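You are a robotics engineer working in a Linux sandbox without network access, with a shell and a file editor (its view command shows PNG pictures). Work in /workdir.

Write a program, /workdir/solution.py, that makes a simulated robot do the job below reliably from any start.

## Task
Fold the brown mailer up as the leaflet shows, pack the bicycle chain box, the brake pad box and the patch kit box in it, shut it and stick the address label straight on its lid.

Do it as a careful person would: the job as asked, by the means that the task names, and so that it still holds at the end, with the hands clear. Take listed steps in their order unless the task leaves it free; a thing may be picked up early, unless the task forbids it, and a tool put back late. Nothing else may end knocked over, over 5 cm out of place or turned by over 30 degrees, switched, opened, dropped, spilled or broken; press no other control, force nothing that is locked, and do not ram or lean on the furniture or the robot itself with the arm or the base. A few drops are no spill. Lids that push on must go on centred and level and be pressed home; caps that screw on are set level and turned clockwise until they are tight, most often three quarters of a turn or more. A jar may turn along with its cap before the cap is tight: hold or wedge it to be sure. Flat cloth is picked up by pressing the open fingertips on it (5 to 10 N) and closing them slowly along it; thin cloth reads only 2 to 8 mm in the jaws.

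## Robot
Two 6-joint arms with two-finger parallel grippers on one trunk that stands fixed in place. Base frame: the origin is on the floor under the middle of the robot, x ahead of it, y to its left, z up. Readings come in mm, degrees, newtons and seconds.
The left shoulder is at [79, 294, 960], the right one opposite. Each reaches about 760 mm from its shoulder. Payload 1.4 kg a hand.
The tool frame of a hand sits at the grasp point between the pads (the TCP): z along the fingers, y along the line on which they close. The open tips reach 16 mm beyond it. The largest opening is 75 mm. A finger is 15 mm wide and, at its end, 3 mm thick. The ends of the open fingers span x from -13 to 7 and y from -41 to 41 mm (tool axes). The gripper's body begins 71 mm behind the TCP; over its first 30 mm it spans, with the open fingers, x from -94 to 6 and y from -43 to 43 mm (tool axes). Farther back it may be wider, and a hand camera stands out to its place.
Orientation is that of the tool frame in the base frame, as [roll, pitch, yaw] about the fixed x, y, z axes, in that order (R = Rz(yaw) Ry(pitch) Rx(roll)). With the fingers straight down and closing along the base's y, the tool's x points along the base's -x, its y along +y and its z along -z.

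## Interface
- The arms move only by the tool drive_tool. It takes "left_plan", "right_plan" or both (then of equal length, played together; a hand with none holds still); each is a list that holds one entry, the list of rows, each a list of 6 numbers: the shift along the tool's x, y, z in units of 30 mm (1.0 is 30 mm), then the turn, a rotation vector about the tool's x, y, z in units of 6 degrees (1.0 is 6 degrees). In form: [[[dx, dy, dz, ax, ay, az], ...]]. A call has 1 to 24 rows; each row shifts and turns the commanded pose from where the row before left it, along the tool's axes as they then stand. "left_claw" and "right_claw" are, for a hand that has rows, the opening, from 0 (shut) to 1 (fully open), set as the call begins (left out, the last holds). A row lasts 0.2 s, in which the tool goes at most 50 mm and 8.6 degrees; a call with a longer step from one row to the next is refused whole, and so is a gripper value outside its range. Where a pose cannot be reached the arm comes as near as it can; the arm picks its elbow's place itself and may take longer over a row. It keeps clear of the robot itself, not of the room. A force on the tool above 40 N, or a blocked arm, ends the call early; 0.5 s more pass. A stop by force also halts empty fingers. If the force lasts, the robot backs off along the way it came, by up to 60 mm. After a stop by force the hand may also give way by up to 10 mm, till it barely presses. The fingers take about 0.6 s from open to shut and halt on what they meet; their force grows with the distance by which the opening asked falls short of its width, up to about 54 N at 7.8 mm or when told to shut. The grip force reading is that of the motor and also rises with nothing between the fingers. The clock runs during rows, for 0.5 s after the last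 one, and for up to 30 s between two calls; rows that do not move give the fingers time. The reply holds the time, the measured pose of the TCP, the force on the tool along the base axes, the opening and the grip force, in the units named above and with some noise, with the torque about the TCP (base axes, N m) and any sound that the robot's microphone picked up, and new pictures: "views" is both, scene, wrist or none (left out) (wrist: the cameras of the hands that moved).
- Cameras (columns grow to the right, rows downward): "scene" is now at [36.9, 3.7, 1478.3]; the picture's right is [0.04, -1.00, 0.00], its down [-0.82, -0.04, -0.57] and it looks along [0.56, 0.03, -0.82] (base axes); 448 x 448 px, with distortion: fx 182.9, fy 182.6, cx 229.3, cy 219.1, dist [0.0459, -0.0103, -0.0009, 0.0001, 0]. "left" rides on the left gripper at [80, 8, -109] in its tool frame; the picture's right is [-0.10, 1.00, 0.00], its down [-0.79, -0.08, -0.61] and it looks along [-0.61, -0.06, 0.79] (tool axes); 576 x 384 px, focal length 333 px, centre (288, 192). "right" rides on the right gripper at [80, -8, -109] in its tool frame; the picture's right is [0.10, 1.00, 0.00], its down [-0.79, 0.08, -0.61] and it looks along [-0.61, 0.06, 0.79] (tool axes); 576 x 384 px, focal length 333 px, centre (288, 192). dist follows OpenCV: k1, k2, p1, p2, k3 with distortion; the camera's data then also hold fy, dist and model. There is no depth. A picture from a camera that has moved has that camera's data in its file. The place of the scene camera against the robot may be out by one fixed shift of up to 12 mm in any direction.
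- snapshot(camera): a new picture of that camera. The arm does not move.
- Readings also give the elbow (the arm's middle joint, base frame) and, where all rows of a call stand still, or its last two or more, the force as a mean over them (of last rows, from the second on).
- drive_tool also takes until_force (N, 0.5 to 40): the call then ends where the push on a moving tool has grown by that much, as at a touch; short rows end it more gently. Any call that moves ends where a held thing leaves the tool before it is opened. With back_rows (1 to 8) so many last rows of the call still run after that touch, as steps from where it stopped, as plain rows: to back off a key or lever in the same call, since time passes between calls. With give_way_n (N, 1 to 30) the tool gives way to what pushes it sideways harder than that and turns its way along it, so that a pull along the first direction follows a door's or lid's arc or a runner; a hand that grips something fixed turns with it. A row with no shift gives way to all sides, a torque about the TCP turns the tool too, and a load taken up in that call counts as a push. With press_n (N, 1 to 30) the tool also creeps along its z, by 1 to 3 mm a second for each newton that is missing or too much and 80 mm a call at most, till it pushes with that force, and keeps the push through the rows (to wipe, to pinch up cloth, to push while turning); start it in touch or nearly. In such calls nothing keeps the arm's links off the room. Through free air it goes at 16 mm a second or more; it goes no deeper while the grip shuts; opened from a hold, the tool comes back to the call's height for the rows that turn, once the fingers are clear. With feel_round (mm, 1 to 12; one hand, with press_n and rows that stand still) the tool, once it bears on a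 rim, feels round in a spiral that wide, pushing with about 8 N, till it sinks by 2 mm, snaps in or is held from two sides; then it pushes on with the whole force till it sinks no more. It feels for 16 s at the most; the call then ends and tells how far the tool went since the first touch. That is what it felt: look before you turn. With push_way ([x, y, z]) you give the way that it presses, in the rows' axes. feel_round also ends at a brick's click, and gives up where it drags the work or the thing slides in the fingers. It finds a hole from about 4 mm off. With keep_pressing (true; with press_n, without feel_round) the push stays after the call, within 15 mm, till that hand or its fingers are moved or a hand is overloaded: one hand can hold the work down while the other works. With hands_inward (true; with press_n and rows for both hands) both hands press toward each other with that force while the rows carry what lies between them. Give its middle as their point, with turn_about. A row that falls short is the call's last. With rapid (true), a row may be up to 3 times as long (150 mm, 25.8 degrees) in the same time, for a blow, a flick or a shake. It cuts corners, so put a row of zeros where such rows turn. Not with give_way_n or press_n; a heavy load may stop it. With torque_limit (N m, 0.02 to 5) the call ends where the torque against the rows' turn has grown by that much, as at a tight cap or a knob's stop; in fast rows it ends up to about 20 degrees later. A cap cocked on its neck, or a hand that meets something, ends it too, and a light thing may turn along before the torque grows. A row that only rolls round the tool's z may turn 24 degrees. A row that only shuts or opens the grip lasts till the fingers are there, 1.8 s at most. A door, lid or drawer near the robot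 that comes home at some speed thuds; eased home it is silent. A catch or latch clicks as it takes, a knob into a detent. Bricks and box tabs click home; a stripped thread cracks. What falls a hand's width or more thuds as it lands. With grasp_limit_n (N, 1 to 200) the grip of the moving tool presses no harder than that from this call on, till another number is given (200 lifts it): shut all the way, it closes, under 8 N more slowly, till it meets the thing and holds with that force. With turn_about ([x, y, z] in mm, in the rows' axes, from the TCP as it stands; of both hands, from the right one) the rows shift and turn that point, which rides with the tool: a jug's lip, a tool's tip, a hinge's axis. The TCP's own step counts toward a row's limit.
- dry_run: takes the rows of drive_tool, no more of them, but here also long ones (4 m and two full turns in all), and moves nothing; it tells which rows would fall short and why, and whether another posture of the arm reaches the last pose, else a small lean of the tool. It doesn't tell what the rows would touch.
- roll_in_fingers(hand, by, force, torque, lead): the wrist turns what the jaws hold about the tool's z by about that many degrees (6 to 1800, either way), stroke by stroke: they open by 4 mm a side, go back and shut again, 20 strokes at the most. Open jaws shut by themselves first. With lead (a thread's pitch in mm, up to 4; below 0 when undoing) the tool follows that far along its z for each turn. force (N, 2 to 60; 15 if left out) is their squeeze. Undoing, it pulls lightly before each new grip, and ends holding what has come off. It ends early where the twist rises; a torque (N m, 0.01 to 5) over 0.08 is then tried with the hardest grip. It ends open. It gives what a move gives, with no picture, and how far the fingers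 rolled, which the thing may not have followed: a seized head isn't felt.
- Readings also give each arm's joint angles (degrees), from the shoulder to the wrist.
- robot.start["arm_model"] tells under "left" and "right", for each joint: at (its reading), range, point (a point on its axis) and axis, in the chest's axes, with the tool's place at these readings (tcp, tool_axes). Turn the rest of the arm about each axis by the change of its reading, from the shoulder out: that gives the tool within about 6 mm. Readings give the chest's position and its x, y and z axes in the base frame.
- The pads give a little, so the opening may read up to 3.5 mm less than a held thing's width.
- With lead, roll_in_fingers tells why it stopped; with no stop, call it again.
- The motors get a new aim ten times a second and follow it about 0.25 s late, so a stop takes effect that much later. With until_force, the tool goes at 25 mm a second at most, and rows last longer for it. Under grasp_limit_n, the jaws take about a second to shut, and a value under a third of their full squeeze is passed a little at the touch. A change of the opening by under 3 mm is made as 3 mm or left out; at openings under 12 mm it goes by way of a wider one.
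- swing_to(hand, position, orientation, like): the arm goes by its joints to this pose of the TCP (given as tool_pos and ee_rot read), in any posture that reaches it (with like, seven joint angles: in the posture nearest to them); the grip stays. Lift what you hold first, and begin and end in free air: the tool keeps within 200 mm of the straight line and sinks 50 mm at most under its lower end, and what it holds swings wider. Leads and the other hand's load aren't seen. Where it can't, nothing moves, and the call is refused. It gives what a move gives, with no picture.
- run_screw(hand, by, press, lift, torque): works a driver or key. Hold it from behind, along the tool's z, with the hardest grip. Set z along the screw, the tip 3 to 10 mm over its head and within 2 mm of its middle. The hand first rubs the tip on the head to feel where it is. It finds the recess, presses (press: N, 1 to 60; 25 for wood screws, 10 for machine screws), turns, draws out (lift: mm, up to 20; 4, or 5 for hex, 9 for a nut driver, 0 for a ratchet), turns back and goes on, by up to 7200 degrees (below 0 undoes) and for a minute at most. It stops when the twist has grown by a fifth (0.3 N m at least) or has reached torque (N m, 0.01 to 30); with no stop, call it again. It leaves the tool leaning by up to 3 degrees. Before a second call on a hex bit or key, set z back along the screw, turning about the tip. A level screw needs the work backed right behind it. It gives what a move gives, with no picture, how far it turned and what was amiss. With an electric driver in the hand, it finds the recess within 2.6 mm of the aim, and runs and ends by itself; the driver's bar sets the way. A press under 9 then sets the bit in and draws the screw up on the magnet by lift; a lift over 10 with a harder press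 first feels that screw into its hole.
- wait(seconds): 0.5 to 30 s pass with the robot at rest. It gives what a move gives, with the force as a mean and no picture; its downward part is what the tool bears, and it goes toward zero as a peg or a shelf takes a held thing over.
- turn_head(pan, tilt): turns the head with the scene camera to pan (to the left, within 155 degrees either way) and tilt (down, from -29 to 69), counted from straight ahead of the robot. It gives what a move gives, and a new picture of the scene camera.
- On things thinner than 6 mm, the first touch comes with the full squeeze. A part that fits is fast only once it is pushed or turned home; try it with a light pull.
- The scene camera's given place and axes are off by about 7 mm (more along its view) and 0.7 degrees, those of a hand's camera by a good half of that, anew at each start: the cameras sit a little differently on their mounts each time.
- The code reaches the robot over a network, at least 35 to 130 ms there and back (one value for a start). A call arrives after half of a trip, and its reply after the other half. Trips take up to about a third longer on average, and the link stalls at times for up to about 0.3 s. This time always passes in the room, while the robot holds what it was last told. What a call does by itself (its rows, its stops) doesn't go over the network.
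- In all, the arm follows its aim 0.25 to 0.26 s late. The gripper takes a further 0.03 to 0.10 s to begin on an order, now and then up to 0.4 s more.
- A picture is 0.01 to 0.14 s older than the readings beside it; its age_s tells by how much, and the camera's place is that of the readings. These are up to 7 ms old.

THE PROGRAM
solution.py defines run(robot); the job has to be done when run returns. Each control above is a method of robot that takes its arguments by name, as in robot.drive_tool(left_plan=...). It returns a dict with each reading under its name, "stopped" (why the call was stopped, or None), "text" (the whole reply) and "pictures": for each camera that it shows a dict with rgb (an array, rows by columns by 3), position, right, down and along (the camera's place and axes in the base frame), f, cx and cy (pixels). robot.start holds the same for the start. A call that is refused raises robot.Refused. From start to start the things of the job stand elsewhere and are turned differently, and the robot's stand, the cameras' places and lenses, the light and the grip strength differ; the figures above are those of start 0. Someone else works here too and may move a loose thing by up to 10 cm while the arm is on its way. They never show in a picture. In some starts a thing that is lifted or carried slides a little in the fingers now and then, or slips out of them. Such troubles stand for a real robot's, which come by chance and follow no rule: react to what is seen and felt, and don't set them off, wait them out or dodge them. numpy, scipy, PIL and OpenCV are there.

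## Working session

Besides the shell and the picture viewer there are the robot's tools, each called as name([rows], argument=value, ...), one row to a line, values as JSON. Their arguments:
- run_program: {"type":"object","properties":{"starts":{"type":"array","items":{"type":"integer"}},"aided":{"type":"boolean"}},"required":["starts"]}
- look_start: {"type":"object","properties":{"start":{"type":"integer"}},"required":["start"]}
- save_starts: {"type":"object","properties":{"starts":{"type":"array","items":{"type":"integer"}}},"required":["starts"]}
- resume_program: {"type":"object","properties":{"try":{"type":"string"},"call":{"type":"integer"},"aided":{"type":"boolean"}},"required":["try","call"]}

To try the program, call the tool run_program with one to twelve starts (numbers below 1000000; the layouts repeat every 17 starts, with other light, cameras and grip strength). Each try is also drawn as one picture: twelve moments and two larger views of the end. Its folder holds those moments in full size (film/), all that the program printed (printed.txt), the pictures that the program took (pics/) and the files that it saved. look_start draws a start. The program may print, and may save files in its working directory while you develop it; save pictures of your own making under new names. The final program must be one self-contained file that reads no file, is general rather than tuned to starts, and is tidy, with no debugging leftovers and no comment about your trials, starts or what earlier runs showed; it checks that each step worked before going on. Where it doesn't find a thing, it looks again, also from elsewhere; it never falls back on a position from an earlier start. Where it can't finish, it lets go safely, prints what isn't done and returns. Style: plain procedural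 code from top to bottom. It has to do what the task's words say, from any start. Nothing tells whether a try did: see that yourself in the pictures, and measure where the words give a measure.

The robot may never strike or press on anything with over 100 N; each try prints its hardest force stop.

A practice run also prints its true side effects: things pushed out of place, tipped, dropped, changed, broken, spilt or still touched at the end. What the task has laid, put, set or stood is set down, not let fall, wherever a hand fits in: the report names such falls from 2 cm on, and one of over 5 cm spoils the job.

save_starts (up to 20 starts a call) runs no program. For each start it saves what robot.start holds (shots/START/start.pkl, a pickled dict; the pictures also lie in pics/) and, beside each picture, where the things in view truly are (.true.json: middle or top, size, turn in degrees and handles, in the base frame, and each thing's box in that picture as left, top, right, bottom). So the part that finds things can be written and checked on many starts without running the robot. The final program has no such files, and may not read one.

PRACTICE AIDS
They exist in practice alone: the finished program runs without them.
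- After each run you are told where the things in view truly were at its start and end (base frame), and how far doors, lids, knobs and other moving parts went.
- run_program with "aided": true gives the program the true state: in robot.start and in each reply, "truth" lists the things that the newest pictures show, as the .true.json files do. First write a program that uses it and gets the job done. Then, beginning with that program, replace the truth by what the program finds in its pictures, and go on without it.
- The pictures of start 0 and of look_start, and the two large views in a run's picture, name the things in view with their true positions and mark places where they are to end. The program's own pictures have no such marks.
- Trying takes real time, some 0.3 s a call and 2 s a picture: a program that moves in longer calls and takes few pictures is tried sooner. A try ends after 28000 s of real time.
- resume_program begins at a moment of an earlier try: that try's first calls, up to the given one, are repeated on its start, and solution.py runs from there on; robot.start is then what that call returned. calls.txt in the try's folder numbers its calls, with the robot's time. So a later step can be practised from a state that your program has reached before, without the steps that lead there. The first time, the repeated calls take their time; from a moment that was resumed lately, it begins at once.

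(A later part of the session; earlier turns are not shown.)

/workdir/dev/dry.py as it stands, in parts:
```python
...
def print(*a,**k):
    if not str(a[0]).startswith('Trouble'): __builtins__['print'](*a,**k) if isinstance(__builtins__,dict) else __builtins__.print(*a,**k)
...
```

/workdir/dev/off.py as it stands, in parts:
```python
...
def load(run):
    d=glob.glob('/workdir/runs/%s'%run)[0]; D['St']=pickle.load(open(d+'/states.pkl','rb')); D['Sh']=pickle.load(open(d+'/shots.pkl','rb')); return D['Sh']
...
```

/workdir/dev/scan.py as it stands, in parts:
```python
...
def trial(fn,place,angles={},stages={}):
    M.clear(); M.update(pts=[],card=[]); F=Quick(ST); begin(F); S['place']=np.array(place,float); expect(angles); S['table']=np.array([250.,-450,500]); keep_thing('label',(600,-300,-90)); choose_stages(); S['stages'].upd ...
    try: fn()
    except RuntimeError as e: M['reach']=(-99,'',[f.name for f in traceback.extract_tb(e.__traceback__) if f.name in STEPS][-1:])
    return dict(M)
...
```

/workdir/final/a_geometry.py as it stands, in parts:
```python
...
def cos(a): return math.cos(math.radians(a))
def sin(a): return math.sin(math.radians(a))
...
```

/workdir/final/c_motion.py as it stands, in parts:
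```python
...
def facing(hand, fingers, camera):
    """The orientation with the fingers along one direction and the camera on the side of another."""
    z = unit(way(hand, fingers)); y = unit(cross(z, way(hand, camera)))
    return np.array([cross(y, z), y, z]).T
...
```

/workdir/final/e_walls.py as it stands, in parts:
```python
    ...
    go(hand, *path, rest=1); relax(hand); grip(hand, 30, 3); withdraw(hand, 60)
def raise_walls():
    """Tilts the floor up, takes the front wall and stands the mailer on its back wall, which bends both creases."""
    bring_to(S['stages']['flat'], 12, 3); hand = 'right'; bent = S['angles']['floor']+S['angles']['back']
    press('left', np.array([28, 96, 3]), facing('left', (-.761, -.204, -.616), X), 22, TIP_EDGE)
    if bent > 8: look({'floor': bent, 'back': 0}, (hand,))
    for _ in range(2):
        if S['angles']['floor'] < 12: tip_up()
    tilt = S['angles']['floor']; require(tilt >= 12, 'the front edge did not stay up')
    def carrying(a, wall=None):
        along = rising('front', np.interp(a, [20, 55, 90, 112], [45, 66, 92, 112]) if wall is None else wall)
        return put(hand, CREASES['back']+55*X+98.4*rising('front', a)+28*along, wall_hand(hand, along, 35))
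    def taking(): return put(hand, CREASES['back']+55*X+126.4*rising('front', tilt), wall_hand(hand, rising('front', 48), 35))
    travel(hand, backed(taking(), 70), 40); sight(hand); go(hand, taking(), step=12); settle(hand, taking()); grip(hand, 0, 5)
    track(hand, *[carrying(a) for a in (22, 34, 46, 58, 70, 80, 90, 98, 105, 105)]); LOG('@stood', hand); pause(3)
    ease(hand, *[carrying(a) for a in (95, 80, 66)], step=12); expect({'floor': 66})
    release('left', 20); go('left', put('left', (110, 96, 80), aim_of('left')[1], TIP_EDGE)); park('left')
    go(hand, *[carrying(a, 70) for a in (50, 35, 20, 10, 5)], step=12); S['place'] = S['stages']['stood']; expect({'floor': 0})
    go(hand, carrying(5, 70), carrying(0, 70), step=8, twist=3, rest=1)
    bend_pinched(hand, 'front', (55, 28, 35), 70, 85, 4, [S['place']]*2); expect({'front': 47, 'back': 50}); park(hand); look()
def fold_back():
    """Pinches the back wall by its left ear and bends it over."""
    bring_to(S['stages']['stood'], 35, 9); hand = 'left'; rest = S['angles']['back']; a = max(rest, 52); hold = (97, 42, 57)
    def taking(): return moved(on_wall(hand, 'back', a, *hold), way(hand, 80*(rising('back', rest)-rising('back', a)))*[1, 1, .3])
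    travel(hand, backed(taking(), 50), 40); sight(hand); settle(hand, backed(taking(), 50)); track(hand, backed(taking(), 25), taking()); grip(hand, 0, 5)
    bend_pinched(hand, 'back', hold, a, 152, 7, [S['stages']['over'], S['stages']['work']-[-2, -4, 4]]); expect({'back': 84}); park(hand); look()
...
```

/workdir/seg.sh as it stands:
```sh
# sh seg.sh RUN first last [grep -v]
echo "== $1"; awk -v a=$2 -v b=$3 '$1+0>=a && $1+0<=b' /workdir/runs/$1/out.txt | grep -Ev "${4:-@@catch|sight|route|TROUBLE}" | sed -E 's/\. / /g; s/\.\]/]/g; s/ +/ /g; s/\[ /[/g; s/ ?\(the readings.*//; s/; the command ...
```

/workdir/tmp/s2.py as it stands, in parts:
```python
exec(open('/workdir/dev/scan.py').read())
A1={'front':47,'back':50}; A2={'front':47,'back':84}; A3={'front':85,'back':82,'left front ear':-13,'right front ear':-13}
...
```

```bash
cd /workdir; cat > tmp/t1.py <<'E'
exec(open('/workdir/dev/scan.py').read())
src=open('final/e_walls.py').read(); src=src[src.index('def raise_walls'):src.index('def fold_back')]
def show(m): return ' '.join('%s %d(%s %s)'%(k,m[k][0],m[k][1],''.join(m[k][2])[:8]) for k in ('reach','push','gap','table'))
for hold in ("[34, 96, 3]), facing('left', (-.78, -.19, -.596), X)","[34, 96, 3]), facing('left', (-.785, -.18, -.59), (1,-.15,0))"):
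    exec(src.replace("[28, 96, 3]), facing('left', (-.761, -.204, -.616), X)",hold)); print(hold)
    for p in ((372,42,-90),(372,42,-93),(372,42,-87),(360,42,-90),(384,42,-90),(372,30,-90),(372,58,-90),(372,70,-93),(384,30,-87),(384,42,-93)): print(p,show(trial(raise_walls,p)))
E
python3 tmp/t1.py
```

```text
[34, 96, 3]), facing('left', (-.78, -.19, -.596), X)
(372, 42, -90) reach 10(rj3 raise_wa) push 26(r bend_pin) gap 35( tip_up) table 11(l press)
(372, 42, -93) reach 10(lj4 raise_wa) push 26(r bend_pin) gap 29( tip_up) table 11(l press)
(372, 42, -87) reach 9(rj4 raise_wa) push 26(r bend_pin) gap 42( tip_up) table 11(l press)
(360, 42, -90) reach 9(rj3 raise_wa) push 26(r bend_pin) gap 35( tip_up) table 11(l press)
(384, 42, -90) reach 10(rj4 raise_wa) push 26(r bend_pin) gap 36( tip_up) table 11(l press)
(372, 30, -90) reach 8(rj3 raise_wa) push 26(r bend_pin) gap 39( tip_up) table 11(l press)
(372, 58, -90) reach 13(lj4 raise_wa) push 26(r bend_pin) gap 30( tip_up) table 11(l press)
(372, 70, -93) reach 5(lj4 raise_wa) push 26(r bend_pin) gap 20( tip_up) table 11(l press)
(384, 30, -87) reach 3(rj4 raise_wa) push 26(r bend_pin) gap 47( tip_up) table 11(l press)
(384, 42, -93) reach 6(lj4 raise_wa) push 26(r bend_pin) gap 29( tip_up) table 11(l press)
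[34, 96, 3]), facing('left', (-.785, -.18, -.59), (1,-.15,0))
(372, 42, -90) reach 10(rj3 raise_wa) push 26(r bend_pin) gap 38( tip_up) table 15(l press)
(372, 42, -93) reach 9(lj4 raise_wa) push 26(r bend_pin) gap 32( tip_up) table 15(l press)
(372, 42, -87) reach 9(rj4 raise_wa) push 26(r bend_pin) gap 45( tip_up) table 15(l press)
(360, 42, -90) reach 9(rj3 raise_wa) push 26(r bend_pin) gap 38( tip_up) table 15(l press)
(384, 42, -90) reach 10(rj4 raise_wa) push 26(r bend_pin) gap 39( tip_up) table 15(l press)
(372, 30, -90) reach 8(rj3 raise_wa) push 26(r bend_pin) gap 42( tip_up) table 15(l press)
(372, 58, -90) reach 13(lj4 raise_wa) push 26(r bend_pin) gap 33( tip_up) table 15(l press)
(372, 70, -93) reach 4(lj4 raise_wa) push 26(r bend_pin) gap 21( tip_up) table 15(l press)
(384, 30, -87) reach 3(rj4 raise_wa) push 26(r bend_pin) gap 50( tip_up) table 15(l press)
(384, 42, -93) reach 5(lj4 raise_wa) push 26(r bend_pin) gap 33( tip_up) table 15(l press)
```

```bash
cd /workdir; W=200 sh seg.sh 088_start208 330 760 "@@catch|route|sight"
```

```text
== 088_start208
336 @ear l [55 22 17] [0 2 1] w0 lfe=85 bw=44 lbe=121 B[1 -1 0] t1
348 look 0.93 at [399 78 -94] err [-1.3 1.4 -0.3] llw+4 | fw=81 bw=61 lfe=81 lbe=69 rfe=78 rbe=76
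348 STEP folding the right side wall 
368 @caught r [188 -30 36] [-10 0 -4] w51 riw=27 rwt=14 B[0 0 0] t0
378 @under r [192 4 2] [-1 1 -1] w40 B[0 1 0] t0
381 @in r [145 5 6] [-1 1 -1] w40 riw=21 rwt=7 row=11 B[0 1 0] t0
385 @creased r [145 -2 7] [-4 2 -12] w18 riw=16 rwt=82 row=0 B[0 1 0] t0
395 look 0.92 at [400 78 -94] err [-0.2 0.7 -0.2] riw-5 | fw=81 bw=61 lfe=81 lbe=69 rfe=78 rbe=76 rwt~82 riw=14
412 @up r [73 -2 66] [-1 0 1] w62 rfe=89 row=90 rbe=89 B[0 0 0] t0
416 @rolled r [69 4 50] [-4 1 -1] w41 riw=44 rwt=63 B[0 0 0] t0
425 @@ears l [94 -12 50] [-2 -3 -20] w66 
429 @drawn l [85 -10 48] [-3 -2 -20] w46 lfe=111 fw=92 B[2 -2 0] t0
434 @rolled r [78 2 16] [-0 0 -4] w23 riw=93 lfe=114 rbe=90 B[2 -2 0] t0
435 @@closed r [84 2 15] [-3 -0 -4] w11 
436 @@closed r [86 2 15] [1 -2 -0] w9 
438 @squeezed r [86 2 15] [0 -2 -1] w9 riw=115 rwt=65 B[2 -2 0] t0
439 @@push r [86 -1 13] [2 -3 -10] w9 9 
440 @@push r [86 -3 11] [1 -3 -15] w9 14 
441 @@push r [88 -5 9] [-0 -1 -17] w9 18 
446 @squeezed r [86 -4 14] [0 -1 -1] w9 riw=119 rwt=61 lfe=117 B[1 -2 -1] t0
447 @@push r [86 -7 11] [3 -2 -10] w9 9 
448 @@push r [87 -9 10] [0 -2 -15] w9 14 
453 @squeezed r [87 -6 13] [0 1 -1] w8 B[0 -3 -1] t0
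454 @@push r [86 -10 10] [1 -3 -10] w8 9 
465 @leaving r [84 -9 11] [1 1 -0] w36 riw=104 rwt=57 fw=90 B[0 0 0] t0
475 look 0.88 at [393 78 -94] err [-0.4 2.4 0.2] | fw=85 bw=64 lfe=81 lbe=69 rfe=82 rbe=76 row=51 rwt=45 riw=71
475 STEP folding the right side wall 
488 @up r [73 0 68] [-1 0 1] w62 rfe=90 row=90 rbe=90 B[1 1 0] t0
492 @rolled r [71 3 46] [-2 0 -0] w41 B[1 1 0] t0
501 @@ears l [99 -48 17] [-0 1 -0] w66 
509 @@ears l [91 -13 49] [-1 -2 -18] w66 
513 @drawn l [89 -14 48] [-4 -2 -21] w46 lfe=85 fw=92 B[0 0 0] t0
518 @rolled r [80 4 19] [-3 2 -2] w25 riw=105 rwt=57 lfe=87 row=89 rbe=89 B[2 0 1] t0
519 @@closed r [84 4 18] [-3 1 -2] w9 
520 @@closed r [86 2 17] [1 -0 -0] w8 
522 @squeezed r [86 2 17] [1 -1 0] w8 riw=119 rwt=60 row=90 B[0 0 0] t0
523 @@push r [86 -1 15] [0 -1 -10] w8 9 
524 @@push r [86 -3 14] [-0 -2 -14] w8 14 
525 !! m can: row 3 (row 3: the arm would meet the robot's body; short by 7.0 mm and 1.0 degrees)
525 @@push r [87 -5 12] [2 -3 -16] w8 18 
526 !! m can: row 1 (row 1: the arm would meet the robot's body; short by 5.0 mm and 1.0 degrees)
526 @@push r [87 -4 13] [1 -1 -16] w8 21 
531 @squeezed r [87 -1 21] [0 0 4] w8 B[-2 -2 -1] t1
532 @@push r [87 -5 17] [1 -2 -4] w9 9 
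533 @@push r [88 -6 15] [1 -3 -8] w9 14 
534 @@push r [88 -8 15] [0 -3 -12] w9 18 
535 !! m can: row 2 (row 2: the arm would meet the robot's body; short by 4.0 mm and 1.0 degrees)
535 @@push r [88 -8 14] [0 -2 -15] w9 21 
540 @squeezed r [88 1 26] [-1 0 3] w8 lfe=91 B[-2 -2 0] t2
541 @@push r [89 -6 20] [2 -2 -3] w9 9 
542 @@push r [89 -8 18] [1 -2 -6] w9 14 
543 @@push r [89 -9 16] [1 -2 -9] w9 18 
544 @@push r [89 -10 15] [2 -3 -10] w9 21 
551 @leaving r [86 10 44] [0 -1 0] w36 riw=90 rwt=50 lfe=67 row=86 fw=90 rbe=87 B[-5 -9 9] t3
553 resync right [1.4 -3.5 5 ] 
562 look 0.89 at [371 71 -85] err [0 1.5 0.1] liw+5 | fw=88 bw=67 lfe=68 lbe=69 rfe=84 rbe=76 row=51 rwt=44 riw=71
562 STEP folding the right side wall 
582 look 0.89 at [408 79 -91] err [-0.3 1.8 -0.7] rbe+8 rwt-4 riw+5 | fw=87 bw=67 lfe=68 lbe=69 rfe=83 rbe=76 row=50 rwt=44 riw=71
594 @up r [74 1 65] [0 -2 4] w62 rfe=89 row=90 rbe=89 B[1 1 0] t0
598 @rolled r [71 3 47] [-1 -0 -2] w40 B[1 1 0] t0
605 !! at 40 N
613 @leaving r [78 3 47] [-0 1 -0] w40 B[2 3 -2] t0
614 TROUBLE the arm was stopped: stopped in row 11 (left hand): the force on the tool passed its limit at 40 N
628 look 0.92 at [409 86 -91] err [-0.3 2.3 -0.1] rfe-56 rbe+5 rwt+29 riw-30 | fw=85 bw=80 lfe=68 lbe=63 rfe=82 rbe=78 row=51 rwt=45 riw=72
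628 STEP folding the left ears 
637 @ear l [56 22 16] [-1 1 -1] w0 lfe=78 row=57 bw=77 lbe=118 B[5 -13 -2] t0
649 look 0.89 at [414 87 -95] err [-1 2.6 0.3] fw-7 rfe-61 rbe+6 rwt+24 riw-26 | fw=84 bw=76 lfe=76 lbe=69 rfe=81 rbe=76 row=52 rwt=44 riw=71
649 STEP folding the right side wall 
```

```bash
cd /workdir; W=190 sh seg.sh 088_start208 150 348 "@@catch|route|sight"; W=190 sh seg.sh 088_start220 170 700 "@@catch|route|sight.*0\.[6-9]"
```

```text
== 088_start208
164 @stood r [56 82 123] [1 -2 -2] w2 fw=3 bw=103 B[57 -3 0] t104
173 @bent r [52 -55 27] [0 1 -3] w2 84.8 fw=84 bw=51 B[-4 2 0] t0
185 look 0.89 at [375 49 -67] err [-1.3 1.3 0 ] lwt+4 rbe+6 rlw-4 | fw=46 bw=51
185 STEP folding the back wall 
197 @bent l [94 -7 28] [-3 1 -12] w4 152.5 bw=142 lbe=-19 llw=-5 l=4 B[-24 -15 -4] t0
209 look 0.94 at [394 78 -95] err [-0.1 2.1 0.1] lbe+4 | fw=46 bw=82 lbe=-4 rbe=-6
209 STEP folding the front wall 
222 look 0.91 at [399 78 -94] err [0.2 1.5 -0.1] lbe+4 | fw=46 bw=82 lbe=-4 rbe=-6
242 @front r [-46 -8 31] [-4 7 -11] w0 rfe=-27 lfe=-27 fw=148 B[1 -1 0] t0
254 look 0.94 at [400 77 -94] err [0.8 1.3 0.1] lbe+4 lwt+4 | fw=88 bw=82 lfe=-13 lbe=-4 rfe=-13 rbe=-6
254 STEP folding the right ears 
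266 @ear r [55 23 16] [1 -0 3] w0 low=2 rbe=133 bw=58 B[2 -1 0] t2
276 @ear r [59 -21 19] [-2 0 -2] w0 rfe=138 fw=83 rbe=76 bw=63 B[2 -1 0] t0
288 look 0.90 at [399 77 -94] err [-0.3 1.2 -0 ] lbe+10 llw+4 lwt+4 | fw=83 bw=63 lfe=-13 lbe=-4 rfe=78 rbe=76
288 STEP folding the left ears 
299 @ear l [56 24 16] [-0 1 -1] w0 lbe=-7 B[1 -1 0] t0
311 @ear l [60 -22 21] [-0 1 -1] w0 lfe=141 B[1 -2 0] t0
323 look 0.93 at [398 78 -94] err [-0.8 1.1 -0.2] lbe+9 llw+5 lwt+5 | fw=81 bw=63 lfe=81 lbe=-7 rfe=78 rbe=76
323 STEP folding the left ears 
336 @ear l [55 22 17] [0 2 1] w0 lfe=85 bw=44 lbe=121 B[1 -1 0] t1
348 look 0.93 at [399 78 -94] err [-1.3 1.4 -0.3] llw+4 | fw=81 bw=61 lfe=81 lbe=69 rfe=78 rbe=76
348 STEP folding the right side wall 
== 088_start220
178 !! arm can: row 1 (row 1: the arm would meet the other arm; short by 4.0 mm and 0.0 degrees)
179 @tipped r [64 -73 83] [-1 8 -3] w51 fw=6 bw=32 B[8 -1 0] t32
187 resync right [14 -4.6 17 ] 
188 look 0.93 at [379 45 -91] err [4.7 -0 0.4] bw-12 lwt+4 | fw~6 bw=12 tilt 13
206 @stood r [59 82 122] [-6 13 5] w2 fw=4 bw=102 B[60 -2 2] t103
216 @bent r [56 -47 26] [1 0 -2] w2 84.9 fw=84 bw=50 B[4 3 0] t0
228 look 0.89 at [386 51 -67] err [4.8 0.4 0.3] lwt+6 liw-4 rbe+6 rlw-4 | fw=47 bw=50
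228 STEP folding the back wall 
240 @bent l [90 -7 30] [-2 2 -11] w3 152.0 lbe=-18 bw=141 llw=-5 l=5 B[-22 -18 -4] t0
252 look 0.94 at [395 73 -93] err [8.4 2 -0.6] lbe+4 lwt+6 riw-4 | fw=46 bw=82 lbe=-5 rbe=-4
252 STEP folding the front wall 
265 look 0.93 at [405 75 -91] err [8 1.5 -0.2] lwt+5 riw-4 | fw=46 bw=82 lbe=-5 rbe=-4
270 sight right 0.55 51 at [404 76 -91] err [6.6 3 -0.3] lwt+5 liw-4
285 @front r [-46 -9 30] [-5 11 -9] w0 lfe=-27 fw=148 rfe=-27 B[1 -1 0] t0
297 look 0.94 at [406 74 -91] err [8 1 -0.1] lbe+5 lwt+10 rbe+4 | fw=88 bw=81 lfe=-13 lbe=-5 rfe=-13 rbe=-4
297 STEP folding the right ears 
308 @ear r [55 23 15] [-1 0 0] w0 bw=76 rbe=142 B[2 -1 0] t0
318 @ear r [60 -20 18] [-2 2 -2] w0 fw=82 rfe=138 rbe=81 B[2 -1 0] t0
330 look 0.92 at [406 73 -91] err [7.7 1.4 -0 ] lbe+5 lwt+10 liw-6 rwt+5 | fw=82 bw=76 lfe=-13 lbe=-5 rfe=77 rbe=81
330 STEP folding the left ears 
343 @ear l [55 22 15] [1 1 1] w0 lbe=130 bw=55 B[1 -1 0] t1
353 @ear l [60 -22 20] [-2 -2 1] w0 lfe=138 lbe=75 B[1 -2 0] t0
365 look 0.91 at [404 74 -91] err [6.2 2.2 -0.2] bw+6 l-10 tf+5 llw-12 lwt+10 rlw-9 rwt+5 | fw=82 bw=62 lfe=77 lbe=75 rfe=77 rbe=80
365 STEP folding the right side wall 
380 @caught r [188 -21 38] [-6 2 -2] w51 riw=23 rwt=18 B[0 0 0] t0
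390 @under r [192 8 5] [-1 1 -0] w40 B[-1 1 0] t0
393 @in r [145 7 6] [-1 -1 -2] w40 riw=16 rwt=12 row=11 B[-1 1 0] t0
397 @creased r [144 1 7] [-4 3 -12] w18 rwt=81 row=0 B[-1 1 0] t0
407 look 0.92 at [404 73 -91] err [6.2 1.1 -0.1] l-4 lwt+7 liw-5 riw-6 | fw=82 bw=62 lfe=77 lbe=75 rfe=77 rbe=80 rwt~81 riw=10
424 @up r [73 -0 67] [-2 1 0] w62 fw=80 rfe=89 row=89 rbe=89 B[0 0 0] t0
428 @rolled r [69 6 51] [-3 1 -3] w40 riw=40 rwt=64 B[0 0 0] t0
437 @@ears l [101 -54 18] [-0 -2 0] w66 
441 sight left 0.39 77 at [403 74 -91] err [13.3 -1.4 -4.8] lfe+16 lbe+4 llw-10 rfe-11 rbe-7
446 @@ears l [93 -43 18] [0 -1 -1] w66 
450 sight left 0.21 75 at [403 74 -91] err [19.3 -3.4 -8.8] lfe+54 lbe+15 llw-10 rfe-10 rbe-6 row+5
455 sight left 0.22 46 at [403 74 -91] err [19.3 -4.4 -8.8] fw+12 bw-11 lbe+15 rfe-10 rbe-6 row+5
458 @leaving r [69 10 54] [-1 -0 -0] w40 B[-13 6 9] t0
459 TROUBLE the mailer is not where it was seen 
473 look 0.67 at [388 78 -82] err [6.1 0.3 0.3] lfe+20 lbe-21 llw-8 low+53 lwt+55 rlw+14 rwt+10 riw-9 | fw=71 bw=75 lfe=23 lbe=60 rfe=77 rbe=81 row=50 rwt=44 riw=20
473 STEP folding the right side wall 
492 look 0.73 at [399 78 -91] err [4.2 1.6 -0.4] tf+4 rwt+10 riw-6 | fw=76 bw=74 lfe=23 lbe=60 rfe=77 rbe=81 row=50 rwt=44 riw=20
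497 sight right 0.51 65 at [400 76 -91] err [3.9 0.5 -0.2] rwt+10 riw-6
505 @up r [73 3 67] [-1 -1 0] w62 rfe=89 rwt=41 row=89 rbe=89 B[0 1 0] t0
509 @rolled r [70 4 50] [-1 -1 -0] w41 rfe=92 riw=39 rwt=68 rbe=93 B[0 1 0] t0
518 @@ears l [108 -25 39] [-1 -1 -14] w65 
527 @@ears l [101 -19 44] [-1 0 -15] w65 
530 !! arm was blocked (forearm on something outside)
538 @leaving r [71 5 53] [0 -0 0] w40 B[-1 3 0] t0
539 TROUBLE the arm was stopped: stopped in row 2 (left hand): the arm was blocked (forearm on something outside)
553 look 0.78 at [395 82 -90] err [2 2.2 -0.6] rbe+5 | fw=76 bw=82 lfe=18 lbe=70 rfe=77 rbe=81 row=51 rwt=44 riw=19
553 STEP folding the left ears 
572 look 0.93 at [411 72 -91] err [8.2 1.3 -0.1] lwt+4 rwt-4 riw+5 | fw=80 bw=80 lfe=18 lbe=70 rfe=78 rbe=81 row=48 rwt=44 riw=19
574 sight right 0.36 9 at [411 72 -91] err [8.2 -4.7 -0.1] lwt+4 rwt-4 riw+5
582 @ear l [59 -23 21] [-2 0 2] w0 lfe=34 rfe=80 row=55 B[32 -17 -12] t0
594 look 0.89 at [444 68 -104] err [6.5 2 -0.4] rbe+11 | fw=80 bw=79 lfe=34 lbe=70 rfe=78 rbe=80 row=51 rwt=44 riw=19
594 STEP folding the left ears 
615 look 0.93 at [411 76 -91] err [7.5 1.6 0.1] riw+7 | fw=80 bw=78 lfe=34 lbe=70 rfe=78 rbe=80 row=49 rwt=44 riw=19
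617 sight right 0.00 4 at [411 76 -91] err [6.5 -5.4 0.1] riw+7
624 @ear l [61 -22 20] [-1 -2 0] w0 rfe=80 row=55 B[30 -19 -11] t0
636 look 0.85 at [443 72 -104] err [5.5 3.1 -0.1] tf-24 rwt-6 riw+7 | fw=80 bw=77 lfe=34 lbe=70 rfe=78 rbe=80 row=51 rwt=44 riw=19
636 STEP folding the left ears 
```

```bash
cd /workdir; W=190 sh seg.sh 088_start211 140 700 "@@catch|route|sight.*0\.[6-9]"
```

```text
== 088_start211
146 look 0.94 at [377 39 -89] err [-1.5 -1.5 -0.1] bw-15 | fw~7 bw=16 tilt 16
164 @stood r [55 86 124] [1 -6 -4] w2 bw=106 B[61 1 1] t107
174 @bent r [55 -43 30] [1 1 -3] w2 85.2 fw=84 bw=52 B[9 5 0] t0
186 look 0.85 at [391 51 -67] err [1 -2.4 -0.2] tf+6 | fw=47 bw=52
186 STEP folding the back wall 
196 @bent l [90 4 30] [-1 0 -13] w3 152.3 lbe=-18 bw=142 llw=-5 B[-9 -10 -2] t3
208 look 0.91 at [416 81 -92] err [3.2 -2 -0.1] | fw=46 bw=83 lbe=-5 rbe=-6
208 STEP folding the front wall 
213 sight right 0.56 57 at [414 83 -92] err [1.2 -0.4 -0.1] 
228 @front r [-46 -7 31] [-1 8 -8] w0 rfe=-23 fw=147 lfe=-23 B[9 -1 3] t0
240 look 0.95 at [422 82 -90] err [2.4 -2.2 -0.7] | fw=87 bw=82 lfe=-10 lbe=-5 rfe=-10 rbe=-6
240 STEP folding the right ears 
253 @ear r [56 23 15] [-1 -0 -0] w0 bw=77 rbe=144 B[2 -2 0] t0
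264 @ear r [59 -21 18] [-0 -0 -2] w0 rfe=141 fw=82 rbe=83 B[1 -2 0] t0
276 look 0.93 at [423 82 -90] err [2.7 -1.6 -0.6] | fw=82 bw=77 lfe=-10 lbe=-5 rfe=80 rbe=83
276 STEP folding the left ears 
297 look 0.92 at [409 75 -91] err [1.3 -1.5 0.2] | fw=78 bw=77 lfe=-10 lbe=-5 rfe=79 rbe=83
308 @ear l [55 22 15] [-1 1 -1] w0 lbe=141 B[1 -1 0] t0
318 @ear l [61 -22 20] [-1 -3 3] w0 fw=80 lfe=138 lbe=80 B[1 -1 0] t0
330 look 0.92 at [411 75 -91] err [2.9 -1.5 0.2] | fw=80 bw=77 lfe=77 lbe=80 rfe=79 rbe=83
330 STEP folding the right side wall 
344 @caught r [189 -23 37] [-9 4 -3] w51 rwt=22 riw=19 B[1 0 0] t0
353 @under r [191 7 4] [-1 0 0] w40 B[2 1 0] t0
356 @in r [145 6 5] [-1 1 -0] w40 row=11 rwt=15 riw=12 B[2 1 0] t0
360 @creased r [145 1 8] [-4 2 -10] w18 row=0 rwt=81 riw=14 B[2 1 0] t0
370 look 0.92 at [409 75 -91] err [1.3 -1.5 0.1] | fw=80 bw=77 lfe=77 lbe=80 rfe=79 rbe=83 rwt~81 riw~14
387 @up r [73 1 69] [-1 -0 0] w62 rfe=90 row=90 rbe=90 B[0 0 0] t0
391 @rolled r [70 4 50] [-5 3 -3] w40 rwt=72 riw=34 rbe=96 B[0 0 0] t0
400 @@ears l [90 2 51] [-2 -4 -15] w66 
404 @drawn l [84 -3 49] [-2 -1 -18] w46 lfe=98 rwt=76 riw=29 rbe=90 B[1 -1 0] t0
409 @rolled r [78 5 23] [-3 2 -4] w24 lfe=101 rwt=96 riw=63 B[2 -1 1] t0
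410 @@closed r [78 5 23] [-3 2 -6] w22 
411 @@closed r [83 7 24] [-4 2 -3] w13 
413 @squeezed r [86 7 24] [-0 1 -3] w8 rwt=69 riw=111 B[2 -1 1] t0
414 @@push r [87 6 22] [0 0 -10] w8 9 
415 @@push r [88 4 21] [-1 -0 -15] w8 14 
416 @@push r [89 2 19] [-0 -0 -20] w8 18 
417 @@push r [90 2 17] [-2 0 -20] w8 21 
422 @squeezed r [86 7 23] [-1 -0 -3] w8 lfe=104 B[2 -1 1] t0
423 @@push r [87 6 21] [0 -0 -11] w9 9 
424 @@push r [88 4 20] [-0 0 -15] w9 14 
425 @@push r [88 3 19] [1 0 -19] w9 18 
426 @@push r [90 2 17] [-2 0 -21] w9 21 
429 !! at 40 N
437 @leaving r [82 5 21] [0 -0 -0] w36 rwt=66 riw=94 B[2 1 1] t0
438 TROUBLE the arm was stopped: stopped in row 1 (left hand): the force on the tool passed its limit at 40 N
452 look 0.90 at [410 77 -90] err [3 -0.8 -0.3] lwt+5 rwt-5 riw+4 | fw=87 bw=83 lfe=77 lbe=80 rfe=84 rbe=83 row=52 rwt=53 riw=64
452 STEP folding the right side wall 
464 @up r [73 -1 65] [-2 0 1] w62 rfe=89 row=90 rbe=89 B[2 1 0] t0
468 @rolled r [71 2 45] [-1 1 -0] w40 row=88 rwt=54 riw=66 B[2 1 0] t0
477 @@ears l [90 -1 50] [-3 -2 -18] w66 
481 @drawn l [89 -8 49] [-3 -1 -21] w46 lfe=82 B[3 -3 0] t0
486 @rolled r [78 4 22] [-4 2 -3] w25 lfe=84 row=90 rwt=66 riw=94 rbe=90 B[3 -2 0] t0
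487 @@closed r [85 5 20] [-4 2 -4] w9 
488 @@closed r [87 7 20] [2 0 -2] w9 
490 @squeezed r [87 6 20] [0 -0 -2] w8 riw=114 B[4 -2 0] t0
491 @@push r [87 5 18] [-2 1 -10] w9 9 
492 @@push r [89 3 17] [-1 -1 -15] w9 14 
493 @@push r [89 2 16] [-1 -0 -16] w9 18 
494 @@push r [91 0 12] [0 -0 -19] w9 21 
499 @squeezed r [87 4 17] [-2 0 -1] w8 lfe=87 rwt=69 riw=111 B[3 -3 0] t0
500 @@push r [88 2 16] [-1 -0 -10] w8 9 
501 @@push r [89 1 14] [-2 1 -17] w8 14 
502 @@push r [90 -0 13] [-1 -0 -20] w8 18 
503 @@push r [92 -1 11] [-1 2 -21] w8 21 
508 @squeezed r [88 4 17] [-1 1 -1] w8 lfe=89 B[3 -3 0] t0
509 @@push r [89 3 15] [-2 1 -10] w9 9 
510 @@push r [89 1 13] [-2 1 -15] w9 14 
511 @@push r [90 -2 5] [-0 -2 -16] w9 18 
522 @leaving r [83 1 10] [0 -0 -0] w36 B[3 1 0] t0
532 look 0.91 at [410 78 -90] err [2 -1.7 0 ] lwt+4 | fw=87 bw=83 lfe=77 lbe=80 rfe=84 rbe=83 row=52 rwt=51 riw=66
532 STEP folding the right side wall 
544 @up r [74 -1 64] [-3 2 -1] w62 rfe=89 row=88 rbe=89 B[2 0 0] t0
548 @rolled r [71 2 46] [-2 1 -0] w40 rwt=53 B[2 0 0] t0
557 @@ears l [89 0 51] [-2 -1 -18] w66 
561 @drawn l [88 -6 50] [-3 -1 -21] w46 lfe=80 B[2 -2 0] t0
566 @rolled r [78 4 21] [-2 0 -3] w23 row=90 rwt=66 riw=97 rbe=90 B[3 -2 1] t0
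567 @@closed r [84 4 18] [-3 0 -4] w9 
568 @@closed r [86 5 19] [0 -0 -1] w9 
570 @squeezed r [86 5 19] [-1 -0 -1] w8 riw=113 B[3 -2 1] t0
571 @@push r [86 4 16] [-0 1 -10] w9 9 
572 @@push r [87 2 15] [-2 0 -15] w9 14 
573 @@push r [88 1 14] [-0 -1 -16] w9 18 
574 @@push r [90 -1 9] [1 0 -19] w9 21 
579 @squeezed r [86 1 14] [-1 0 -1] w8 lfe=83 rwt=70 riw=110 B[3 -2 1] t0
580 @@push r [86 -1 11] [-0 -1 -9] w9 9 
581 @@push r [88 -2 10] [-2 1 -16] w9 14 
586 @squeezed r [87 1 14] [-1 1 0] w8 B[3 -2 1] t0
587 @@push r [86 -1 11] [-0 0 -11] w9 9 
588 @@push r [88 -2 10] [-1 1 -16] w9 14 
599 @leaving r [83 1 14] [-0 1 -0] w36 B[2 0 0] t0
609 look 0.91 at [411 80 -89] err [2.3 -0.8 -0.3] lwt+4 rbe+6 | fw=87 bw=83 lfe=77 lbe=80 rfe=84 rbe=83 row=52 rwt=51 riw=66
609 STEP folding the right side wall 
```

```bash
cd /workdir; W=190 sh seg.sh 088_start204 215 520 "@@catch|route|sight.*0\.[6-9]";  W=190 sh seg.sh 088_start219 225 530 "@@catch|route|sight.*0\.[6-9]"
```

```text
== 088_start204
219 look 0.95 at [429 81 -89] err [1.1 3.5 -0.3] lbe+4 lwt-4 rbe+5 | fw=87 bw=82 lfe=-11 lbe=-4 rfe=-11 rbe=-5
219 STEP folding the right ears 
238 look 0.95 at [413 77 -91] err [1.1 3.6 -0 ] lbe+6 rbe+4 | fw=86 bw=80 lfe=-11 lbe=-5 rfe=-11 rbe=-5
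248 @ear r [55 22 18] [-2 2 -2] w0 bw=76 rbe=143 B[2 -1 0] t0
259 @ear r [60 -21 19] [-0 -2 0] w0 rfe=137 fw=82 rbe=80 B[2 -1 0] t0
271 look 0.94 at [413 76 -91] err [0.8 3.2 -0.1] | fw=82 bw=76 lfe=-11 lbe=-5 rfe=78 rbe=80
271 STEP folding the left ears 
282 @ear l [54 23 17] [-1 1 -1] w0 lbe=144 B[1 -1 0] t0
292 @ear l [61 -22 19] [-2 -0 1] w0 lfe=137 lbe=82 B[1 -2 0] t0
304 look 0.92 at [413 76 -91] err [0.9 3.5 -0.1] | fw=82 bw=76 lfe=77 lbe=82 rfe=78 rbe=80
304 STEP folding the right side wall 
320 @caught r [188 -18 37] [-8 -2 -4] w51 rwt=17 riw=23 B[2 0 0] t0
330 @under r [192 5 3] [-1 1 -1] w40 B[2 1 0] t0
333 @in r [145 7 7] [-1 2 -1] w40 rwt=12 riw=16 row=11 B[2 1 0] t0
337 @creased r [143 1 7] [-4 3 -12] w16 rwt=92 riw=10 row=0 B[2 1 0] t0
347 look 0.94 at [411 77 -91] err [-1.1 4.3 -0.1] | fw=82 bw=76 lfe=77 lbe=82 rfe=78 rbe=80 rwt~92 riw~10
364 @up r [73 1 67] [-4 -0 0] w62 rfe=91 fw=80 rwt=47 row=91 rbe=92 B[0 0 0] t0
368 @rolled r [70 3 49] [-4 2 -4] w41 rfe=94 rwt=72 riw=35 rbe=98 B[0 1 0] t0
376 @@ears l [90 4 52] [-2 -1 -15] w65 
380 @drawn l [85 -0 48] [-2 -1 -16] w46 lfe=91 rfe=89 lbe=89 rwt=80 riw=26 rbe=89 B[2 -1 0] t0
385 @rolled r [77 7 23] [-2 1 -4] w25 rwt=99 riw=58 B[2 -1 0] t0
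386 @@closed r [77 7 23] [-3 2 -7] w23 
387 @@closed r [83 9 24] [-3 3 -7] w18 
389 @squeezed r [84 10 25] [-1 1 -3] w9 lfe=96 lbe=96 rwt=69 riw=111 B[3 0 1] t0
390 @@push r [85 9 22] [-1 2 -11] w9 9 
391 @@push r [85 7 19] [1 1 -14] w9 14 
392 !! heard: click
392 @@push r [85 5 14] [1 -0 -15] w9 18 
396 @leaving r [86 11 18] [-1 0 0] w22 lfe=98 lbe=98 rwt=81 riw=98 B[3 0 1] t0
406 @seated r [82 -3 57] [-1 2 -17] w0 rwt=95 riw=85 B[3 0 1] t0
416 look 0.97 at [414 79 -90] err [0.8 3.2 0.1] rwt-6 riw+7 | fw=91 bw=89 lfe=77 lbe=82 rfe=89 rbe=89 row=90 rwt=95 riw=85
416 STEP folding the left side wall 
432 @caught l [188 -25 35] [-8 1 -3] w51 liw=22 lwt=19 B[2 -3 0] t0
442 @under l [193 7 6] [0 1 -1] w41 B[2 -3 0] t0
445 @in l [146 6 6] [-2 0 0] w41 liw=15 lwt=14 low=10 B[2 -3 0] t0
449 @creased l [145 1 7] [-3 3 -12] w18 liw=13 lwt=84 low=0 B[2 -3 0] t0
459 look 0.92 at [413 80 -90] err [-0.3 4.5 0.1] rwt-6 riw+7 | fw=90 bw=89 lfe~77 lbe=82 lwt~84 liw~13 rfe=89 rbe=89 row=90 rwt=95 riw=85
474 @up l [73 -3 65] [-3 0 -1] w62 lfe=90 low=90 fw=88 lbe=90 B[0 0 0] t0
478 @rolled l [69 3 46] [-2 -0 -0] w41 liw=16 lwt=92 B[0 -1 0] t0
484 @rolled l [76 9 24] [-1 -1 -4] w25 liw=57 lwt=99 B[0 -1 0] t0
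485 @@closed l [76 9 24] [-1 2 -6] w23 
487 @@closed l [77 12 25] [-2 1 -0] w12 
489 @squeezed l [80 12 25] [1 -1 -3] w9 liw=110 lwt=70 B[2 -6 0] t1
490 @@push l [80 11 23] [-0 -0 -9] w9 9 
491 @@push l [81 9 21] [1 -1 -12] w9 14 
492 !! heard: click
492 @@push l [82 6 18] [1 -1 -15] w9 18 
496 @leaving l [81 11 24] [-0 -0 0] w22 liw=98 lwt=81 B[0 -4 -1] t0
500 sight left 0.56 22 at [413 81 -90] err [-0.1 8.8 1.3] lwt+7 liw-6 riw+7
505 @seated l [84 -3 58] [-0 1 -17] w0 liw=96 lwt=84 B[0 -4 -1] t0
515 look 0.97 at [414 75 -90] err [-0 3.2 0.6] lwt+4 rwt-6 riw+7 | fw=89 bw=89 lfe=89 lbe=89 low=90 lwt=84 liw=96 rfe=89 rbe=89 row=90 rwt=94 riw=85
515 STEP packing the bicycle chain box 
517 look at bicycle chain box [526 287.3 155.7] 0.80 err [-0 9.3 0.7]
519 look at bicycle chain box [523.3 285.6 -24.5] 0.86 err [-2.7 7.6 0.5]
== 088_start219
227 @front r [-46 -9 28] [-4 10 -9] w0 lfe=-25 rfe=-25 fw=148 B[5 -1 0] t0
239 look 0.96 at [419 52 -92] err [6.1 -0.7 0.2] rbe+4 | fw=87 bw=82 lfe=-12 lbe=-4 rfe=-12 rbe=-5
239 STEP folding the right ears 
250 @ear r [55 23 16] [-1 2 -1] w0 bw=76 rbe=144 B[2 -1 0] t0
260 @ear r [59 -22 17] [-0 -0 -0] w0 rfe=140 fw=82 rbe=82 B[2 -1 0] t0
272 look 0.94 at [419 52 -92] err [5.5 -1 0.2] | fw=82 bw=76 lfe=-12 lbe=-4 rfe=78 rbe=82
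272 STEP folding the left ears 
283 @ear l [55 23 16] [-1 1 -0] w0 lbe=143 B[2 -1 0] t0
294 @ear l [61 -24 20] [-1 -1 1] w0 lfe=140 lbe=81 B[2 -1 0] t0
306 look 0.93 at [417 52 -92] err [4.1 -1.3 0 ] | fw=81 bw=76 lfe=79 lbe=81 rfe=78 rbe=82
306 STEP folding the right side wall 
321 @caught r [187 -21 38] [-8 1 -3] w50 riw=21 rwt=21 B[2 0 0] t0
331 @under r [192 6 5] [0 -0 -0] w40 B[2 0 0] t0
334 @in r [147 6 7] [-1 0 -1] w40 riw=14 rwt=14 row=11 B[2 1 0] t0
338 @creased r [145 1 7] [-4 2 -10] w18 rwt=83 row=0 B[2 1 0] t0
348 look 0.91 at [416 53 -92] err [2.7 -1.2 0.2] | fw=81 bw=76 lfe=79 lbe=81 rfe=78 rbe=82 rwt~83 riw~14
363 @up r [74 4 69] [-2 0 1] w62 rfe=90 row=90 rbe=91 B[0 0 0] t0
367 @rolled r [69 5 50] [-3 1 -2] w41 rfe=96 riw=32 rwt=72 rbe=99 B[0 0 0] t0
376 @@ears l [90 3 51] [-2 -4 -17] w66 
380 @drawn l [88 -1 48] [-2 -2 -18] w45 lfe=87 rfe=90 riw=25 rwt=77 lbe=85 rbe=90 B[0 -1 0] t0
385 @rolled r [78 8 24] [-0 1 -10] w24 riw=58 rwt=99 B[0 -1 0] t0
386 @@closed r [77 7 24] [-2 2 -7] w23 
387 @@closed r [81 9 25] [-3 3 -5] w20 
389 @squeezed r [86 9 25] [-1 2 -4] w8 lfe=89 riw=111 rwt=70 lbe=88 B[0 -1 0] t0
390 @@push r [87 8 24] [-0 1 -11] w9 9 
391 @@push r [88 7 22] [1 -1 -14] w9 14 
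392 !! heard: click
392 @@push r [88 5 21] [-0 -1 -18] w9 18 
396 @leaving r [85 11 24] [-2 1 0] w22 riw=99 rwt=80 B[0 -1 0] t0
400 sight right 0.44 29 at [415 55 -92] err [2.4 -0.4 0.4] lfe-11 lbe-9 rwt+7 riw-6
406 @seated r [85 -2 58] [1 0 -16] w0 riw=84 rwt=95 B[0 -1 0] t0
416 look 0.97 at [418 54 -91] err [5.1 -1 0.6] rwt-6 riw+7 | fw=91 bw=90 lfe=79 lbe=81 rfe=89 rbe=89 row=90 rwt=95 riw=84
416 STEP folding the left side wall 
431 @caught l [188 -24 36] [-6 1 -0] w50 liw=22 lwt=20 B[1 -1 0] t0
441 @under l [193 6 6] [0 0 1] w40 B[1 -2 0] t0
444 @in l [146 6 6] [-2 1 -1] w40 liw=14 lwt=14 low=10 B[1 -2 0] t0
448 @creased l [145 0 7] [-3 3 -13] w18 lwt=83 low=0 B[1 -2 0] t0
458 look 0.91 at [417 55 -91] err [4.1 -0.4 0.7] rwt-6 riw+7 | fw=91 bw=90 lfe=79 lbe~81 lwt~83 liw~14 rfe=89 rbe=89 row=90 rwt=95 riw=85
475 @up l [73 2 68] [-1 -1 2] w62 lwt=41 lfe=90 low=90 lbe=90 fw=88 B[0 -1 0] t0
479 @rolled l [69 5 48] [-1 2 -4] w40 liw=16 lwt=88 B[0 -2 0] t0
485 @rolled l [77 6 24] [-1 0 -4] w24 liw=58 lwt=99 B[0 -2 0] t0
486 @@closed l [78 6 24] [-1 2 -7] w23 
488 @@closed l [79 9 25] [-1 -1 -2] w14 
490 @squeezed l [80 10 25] [-0 -0 -3] w8 liw=110 lwt=70 B[5 -6 1] t1
491 @@push l [81 8 23] [1 0 -10] w9 9 
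492 @@push l [81 6 21] [1 0 -13] w9 14 
493 !! heard: click
493 @@push l [81 5 20] [-1 -0 -17] w9 18 
497 @leaving l [82 10 24] [-1 -1 1] w22 liw=98 lwt=81 B[4 -5 1] t0
501 sight left 0.54 21 at [417 55 -91] err [0.4 4.2 -0.3] lwt+7 liw-6 rwt-6 riw+7
507 @seated l [83 -4 58] [-1 -1 -16] w0 B[4 -5 1] t0
517 look 0.96 at [421 50 -91] err [4 -1.5 0.2] lwt+5 liw-4 rwt-6 riw+7 | fw=89 bw=89 lfe=89 lbe=89 low=90 lwt=82 liw=97 rfe=89 rbe=89 row=90 rwt=95 riw=85
517 STEP packing the bicycle chain box 
519 look at bicycle chain box [605.8 303.5 121.2] 0.65 err [3.8 3.5 1.2]
519 pull bicycle chain box [605.8 303.5 -58.8] 
527 STEP packing the bicycle chain box 
529 look at bicycle chain box [552.4 366.8 120.9] 0.68 err [3.4 2.8 -0.1]
529 pull bicycle chain box [552.4 366.8 -59.1] 
```

```bash
cd /workdir; cat > tmp/t1.py <<'E'
exec(open('/workdir/dev/off.py').read())
for run in sorted(glob.glob('runs/08[5-8]_start*')):
    run=run[5:]
    try: Sh=load(run)
    except Exception: continue
    L=[l.split() for l in open('runs/%s/out.txt'%run)]
    for i,l in enumerate(L):
        if l[1] in('@squeezed','@leaving','@seated'):
            c=int(l[0]); s=[s for s in Sh if s['call']==c]
            if not s: continue
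            k=s[0]['known']; h=l[2]; ow,wt,iw=[k[h+n] for n in('ow','wt','iw')]
            if wt+iw<170: continue
            x=88.4+55.2*cos(ow)+6.7*cos(ow+wt)+56.05*cos(ow+wt+iw); z=55.2*sin(ow)+6.7*sin(ow+wt)+56.05*sin(ow+wt+iw)
            nxt=[m for m in L[i+1:i+7]]; ck=''
            for m in nxt:
                if m[1] in('@squeezed','@leaving'): break
                if 'click' in m: ck='CLICK'
            print(run[2:],c,l[1][1:4],h,'%.1f %.1f %.1f tab x %.2f z %.2f'%(ow,wt,iw,x,z),'fw %.1f bw %.1f e %.1f %.1f'%(k['fw'],k['bw'],k[h+'fe'],k[h+'be']),ck)
E
python3 tmp/t1.py
```

```text
5_start0 406 sea r 89.7 94.8 84.4 tab x 80.93 z -1.37 fw 89.0 bw 88.4 e 89.4 89.4 
6_start1 391 squ r 90.0 68.7 111.4 tab x 82.26 z 1.58 fw 90.3 bw 75.0 e 89.5 89.5 CLICK
6_start1 399 squ r 89.7 81.1 99.4 tab x 82.27 z 0.22 fw 90.3 bw 75.0 e 89.4 89.4 
6_start1 410 sea r 90.4 82.5 96.7 tab x 80.97 z -0.02 fw 89.4 bw 75.0 e 89.8 89.8 
6_start1 645 squ l 90.2 68.6 111.5 tab x 82.25 z 1.57 fw 88.5 bw 88.5 e 89.7 89.7 CLICK
6_start1 658 sea l 90.4 94.0 85.2 tab x 80.94 z -1.36 fw 89.4 bw 88.6 e 90.0 90.0 
6_start14 507 squ r 90.4 57.1 122.3 tab x 82.17 z 2.75 fw 77.5 bw 69.3 e 89.8 89.9 
6_start14 512 squ r 90.4 58.1 121.4 tab x 82.20 z 2.65 fw 77.7 bw 69.3 e 89.8 89.9 
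6_start14 518 squ r 90.4 58.8 120.7 tab x 82.16 z 2.58 fw 78.0 bw 69.3 e 89.9 89.9 
6_start5 356 squ r 90.0 68.9 111.2 tab x 82.25 z 1.56 fw 91.2 bw 77.8 e 89.5 89.5 CLICK
6_start5 371 sea r 90.4 83.9 95.3 tab x 80.96 z -0.18 fw 89.1 bw 77.8 e 90.0 90.0 
6_start5 478 sea l 89.6 70.6 105.2 tab x 77.99 z 1.60 fw 89.1 bw 88.5 e 89.4 89.4 
6_start9 470 squ r 90.4 57.8 121.6 tab x 82.12 z 2.68 fw 73.7 bw 73.5 e 89.8 89.8 
8_start204 389 squ r 90.0 69.3 110.8 tab x 82.23 z 1.52 fw 80.4 bw 76.7 e 89.5 89.5 CLICK
8_start204 396 lea r 89.9 80.8 98.3 tab x 80.91 z 0.24 fw 80.4 bw 76.7 e 89.5 89.5 
8_start204 406 sea r 89.9 94.7 84.6 tab x 81.04 z -1.38 fw 80.4 bw 76.7 e 89.5 89.5 
8_start204 489 squ l 89.9 70.5 109.6 tab x 82.18 z 1.40 fw 88.4 bw 88.7 e 89.5 89.5 CLICK
8_start204 496 lea l 89.5 80.9 98.2 tab x 80.91 z 0.28 fw 89.0 bw 89.0 e 89.4 89.4 
8_start204 505 sea l 90.4 83.6 95.6 tab x 80.96 z -0.15 fw 89.3 bw 89.3 e 89.9 89.9 
8_start208 438 squ r 90.2 65.2 114.6 tab x 82.12 z 1.94 fw 91.6 bw 61.8 e 89.6 89.8 
8_start208 446 squ r 90.4 60.9 118.7 tab x 82.14 z 2.37 fw 91.6 bw 61.8 e 89.8 89.9 
8_start208 453 squ r 90.4 59.9 119.6 tab x 82.10 z 2.47 fw 91.6 bw 61.8 e 89.8 89.9 
8_start208 522 squ r 90.4 60.3 119.2 tab x 82.07 z 2.43 fw 91.6 bw 64.4 e 89.8 89.9 
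8_start208 531 squ r 90.4 59.3 120.2 tab x 82.13 z 2.53 fw 91.6 bw 64.4 e 89.8 89.9 
8_start208 540 squ r 90.4 60.0 119.6 tab x 82.19 z 2.46 fw 91.6 bw 64.4 e 89.8 89.9 
8_start211 413 squ r 90.3 68.8 111.2 tab x 82.15 z 1.54 fw 81.1 bw 77.5 e 89.7 89.7 
8_start211 422 squ r 90.1 68.7 111.4 tab x 82.25 z 1.57 fw 81.1 bw 77.5 e 89.5 89.5 
8_start211 490 squ r 90.3 66.4 113.6 tab x 82.25 z 1.80 fw 85.5 bw 81.8 e 89.7 89.8 
8_start211 499 squ r 90.1 68.7 111.4 tab x 82.25 z 1.57 fw 85.5 bw 81.8 e 89.6 89.6 
8_start211 508 squ r 90.2 68.1 111.9 tab x 82.18 z 1.63 fw 85.5 bw 81.8 e 89.7 89.7 
8_start211 522 lea r 89.6 69.7 106.1 tab x 78.02 z 1.70 fw 91.4 bw 83.0 e 89.4 89.4 
8_start211 570 squ r 90.3 66.8 113.2 tab x 82.23 z 1.76 fw 85.6 bw 81.8 e 89.7 89.8 
8_start211 579 squ r 90.0 69.7 110.4 tab x 82.21 z 1.47 fw 85.6 bw 81.8 e 89.5 89.5 
8_start211 586 squ r 90.1 68.6 111.5 tab x 82.26 z 1.58 fw 85.6 bw 81.8 e 89.6 89.6 
8_start211 599 lea r 89.6 69.7 106.0 tab x 77.93 z 1.71 fw 91.4 bw 83.1 e 89.4 89.4 
8_start219 389 squ r 90.1 69.5 110.6 tab x 82.22 z 1.49 fw 79.9 bw 77.0 e 89.5 89.5 CLICK
8_start219 396 lea r 89.8 80.3 98.8 tab x 80.92 z 0.31 fw 79.9 bw 77.0 e 89.5 89.5 
8_start219 406 sea r 89.9 94.7 84.5 tab x 80.94 z -1.38 fw 79.9 bw 77.0 e 89.5 89.5 
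8_start219 490 squ l 89.9 70.4 109.7 tab x 82.19 z 1.41 fw 88.5 bw 88.5 e 89.5 89.5 CLICK
8_start219 497 lea l 89.5 80.9 98.3 tab x 81.00 z 0.28 fw 89.0 bw 88.5 e 89.4 89.4 
8_start219 507 sea l 89.6 82.3 96.9 tab x 80.98 z 0.10 fw 89.3 bw 89.0 e 89.4 89.4 
```

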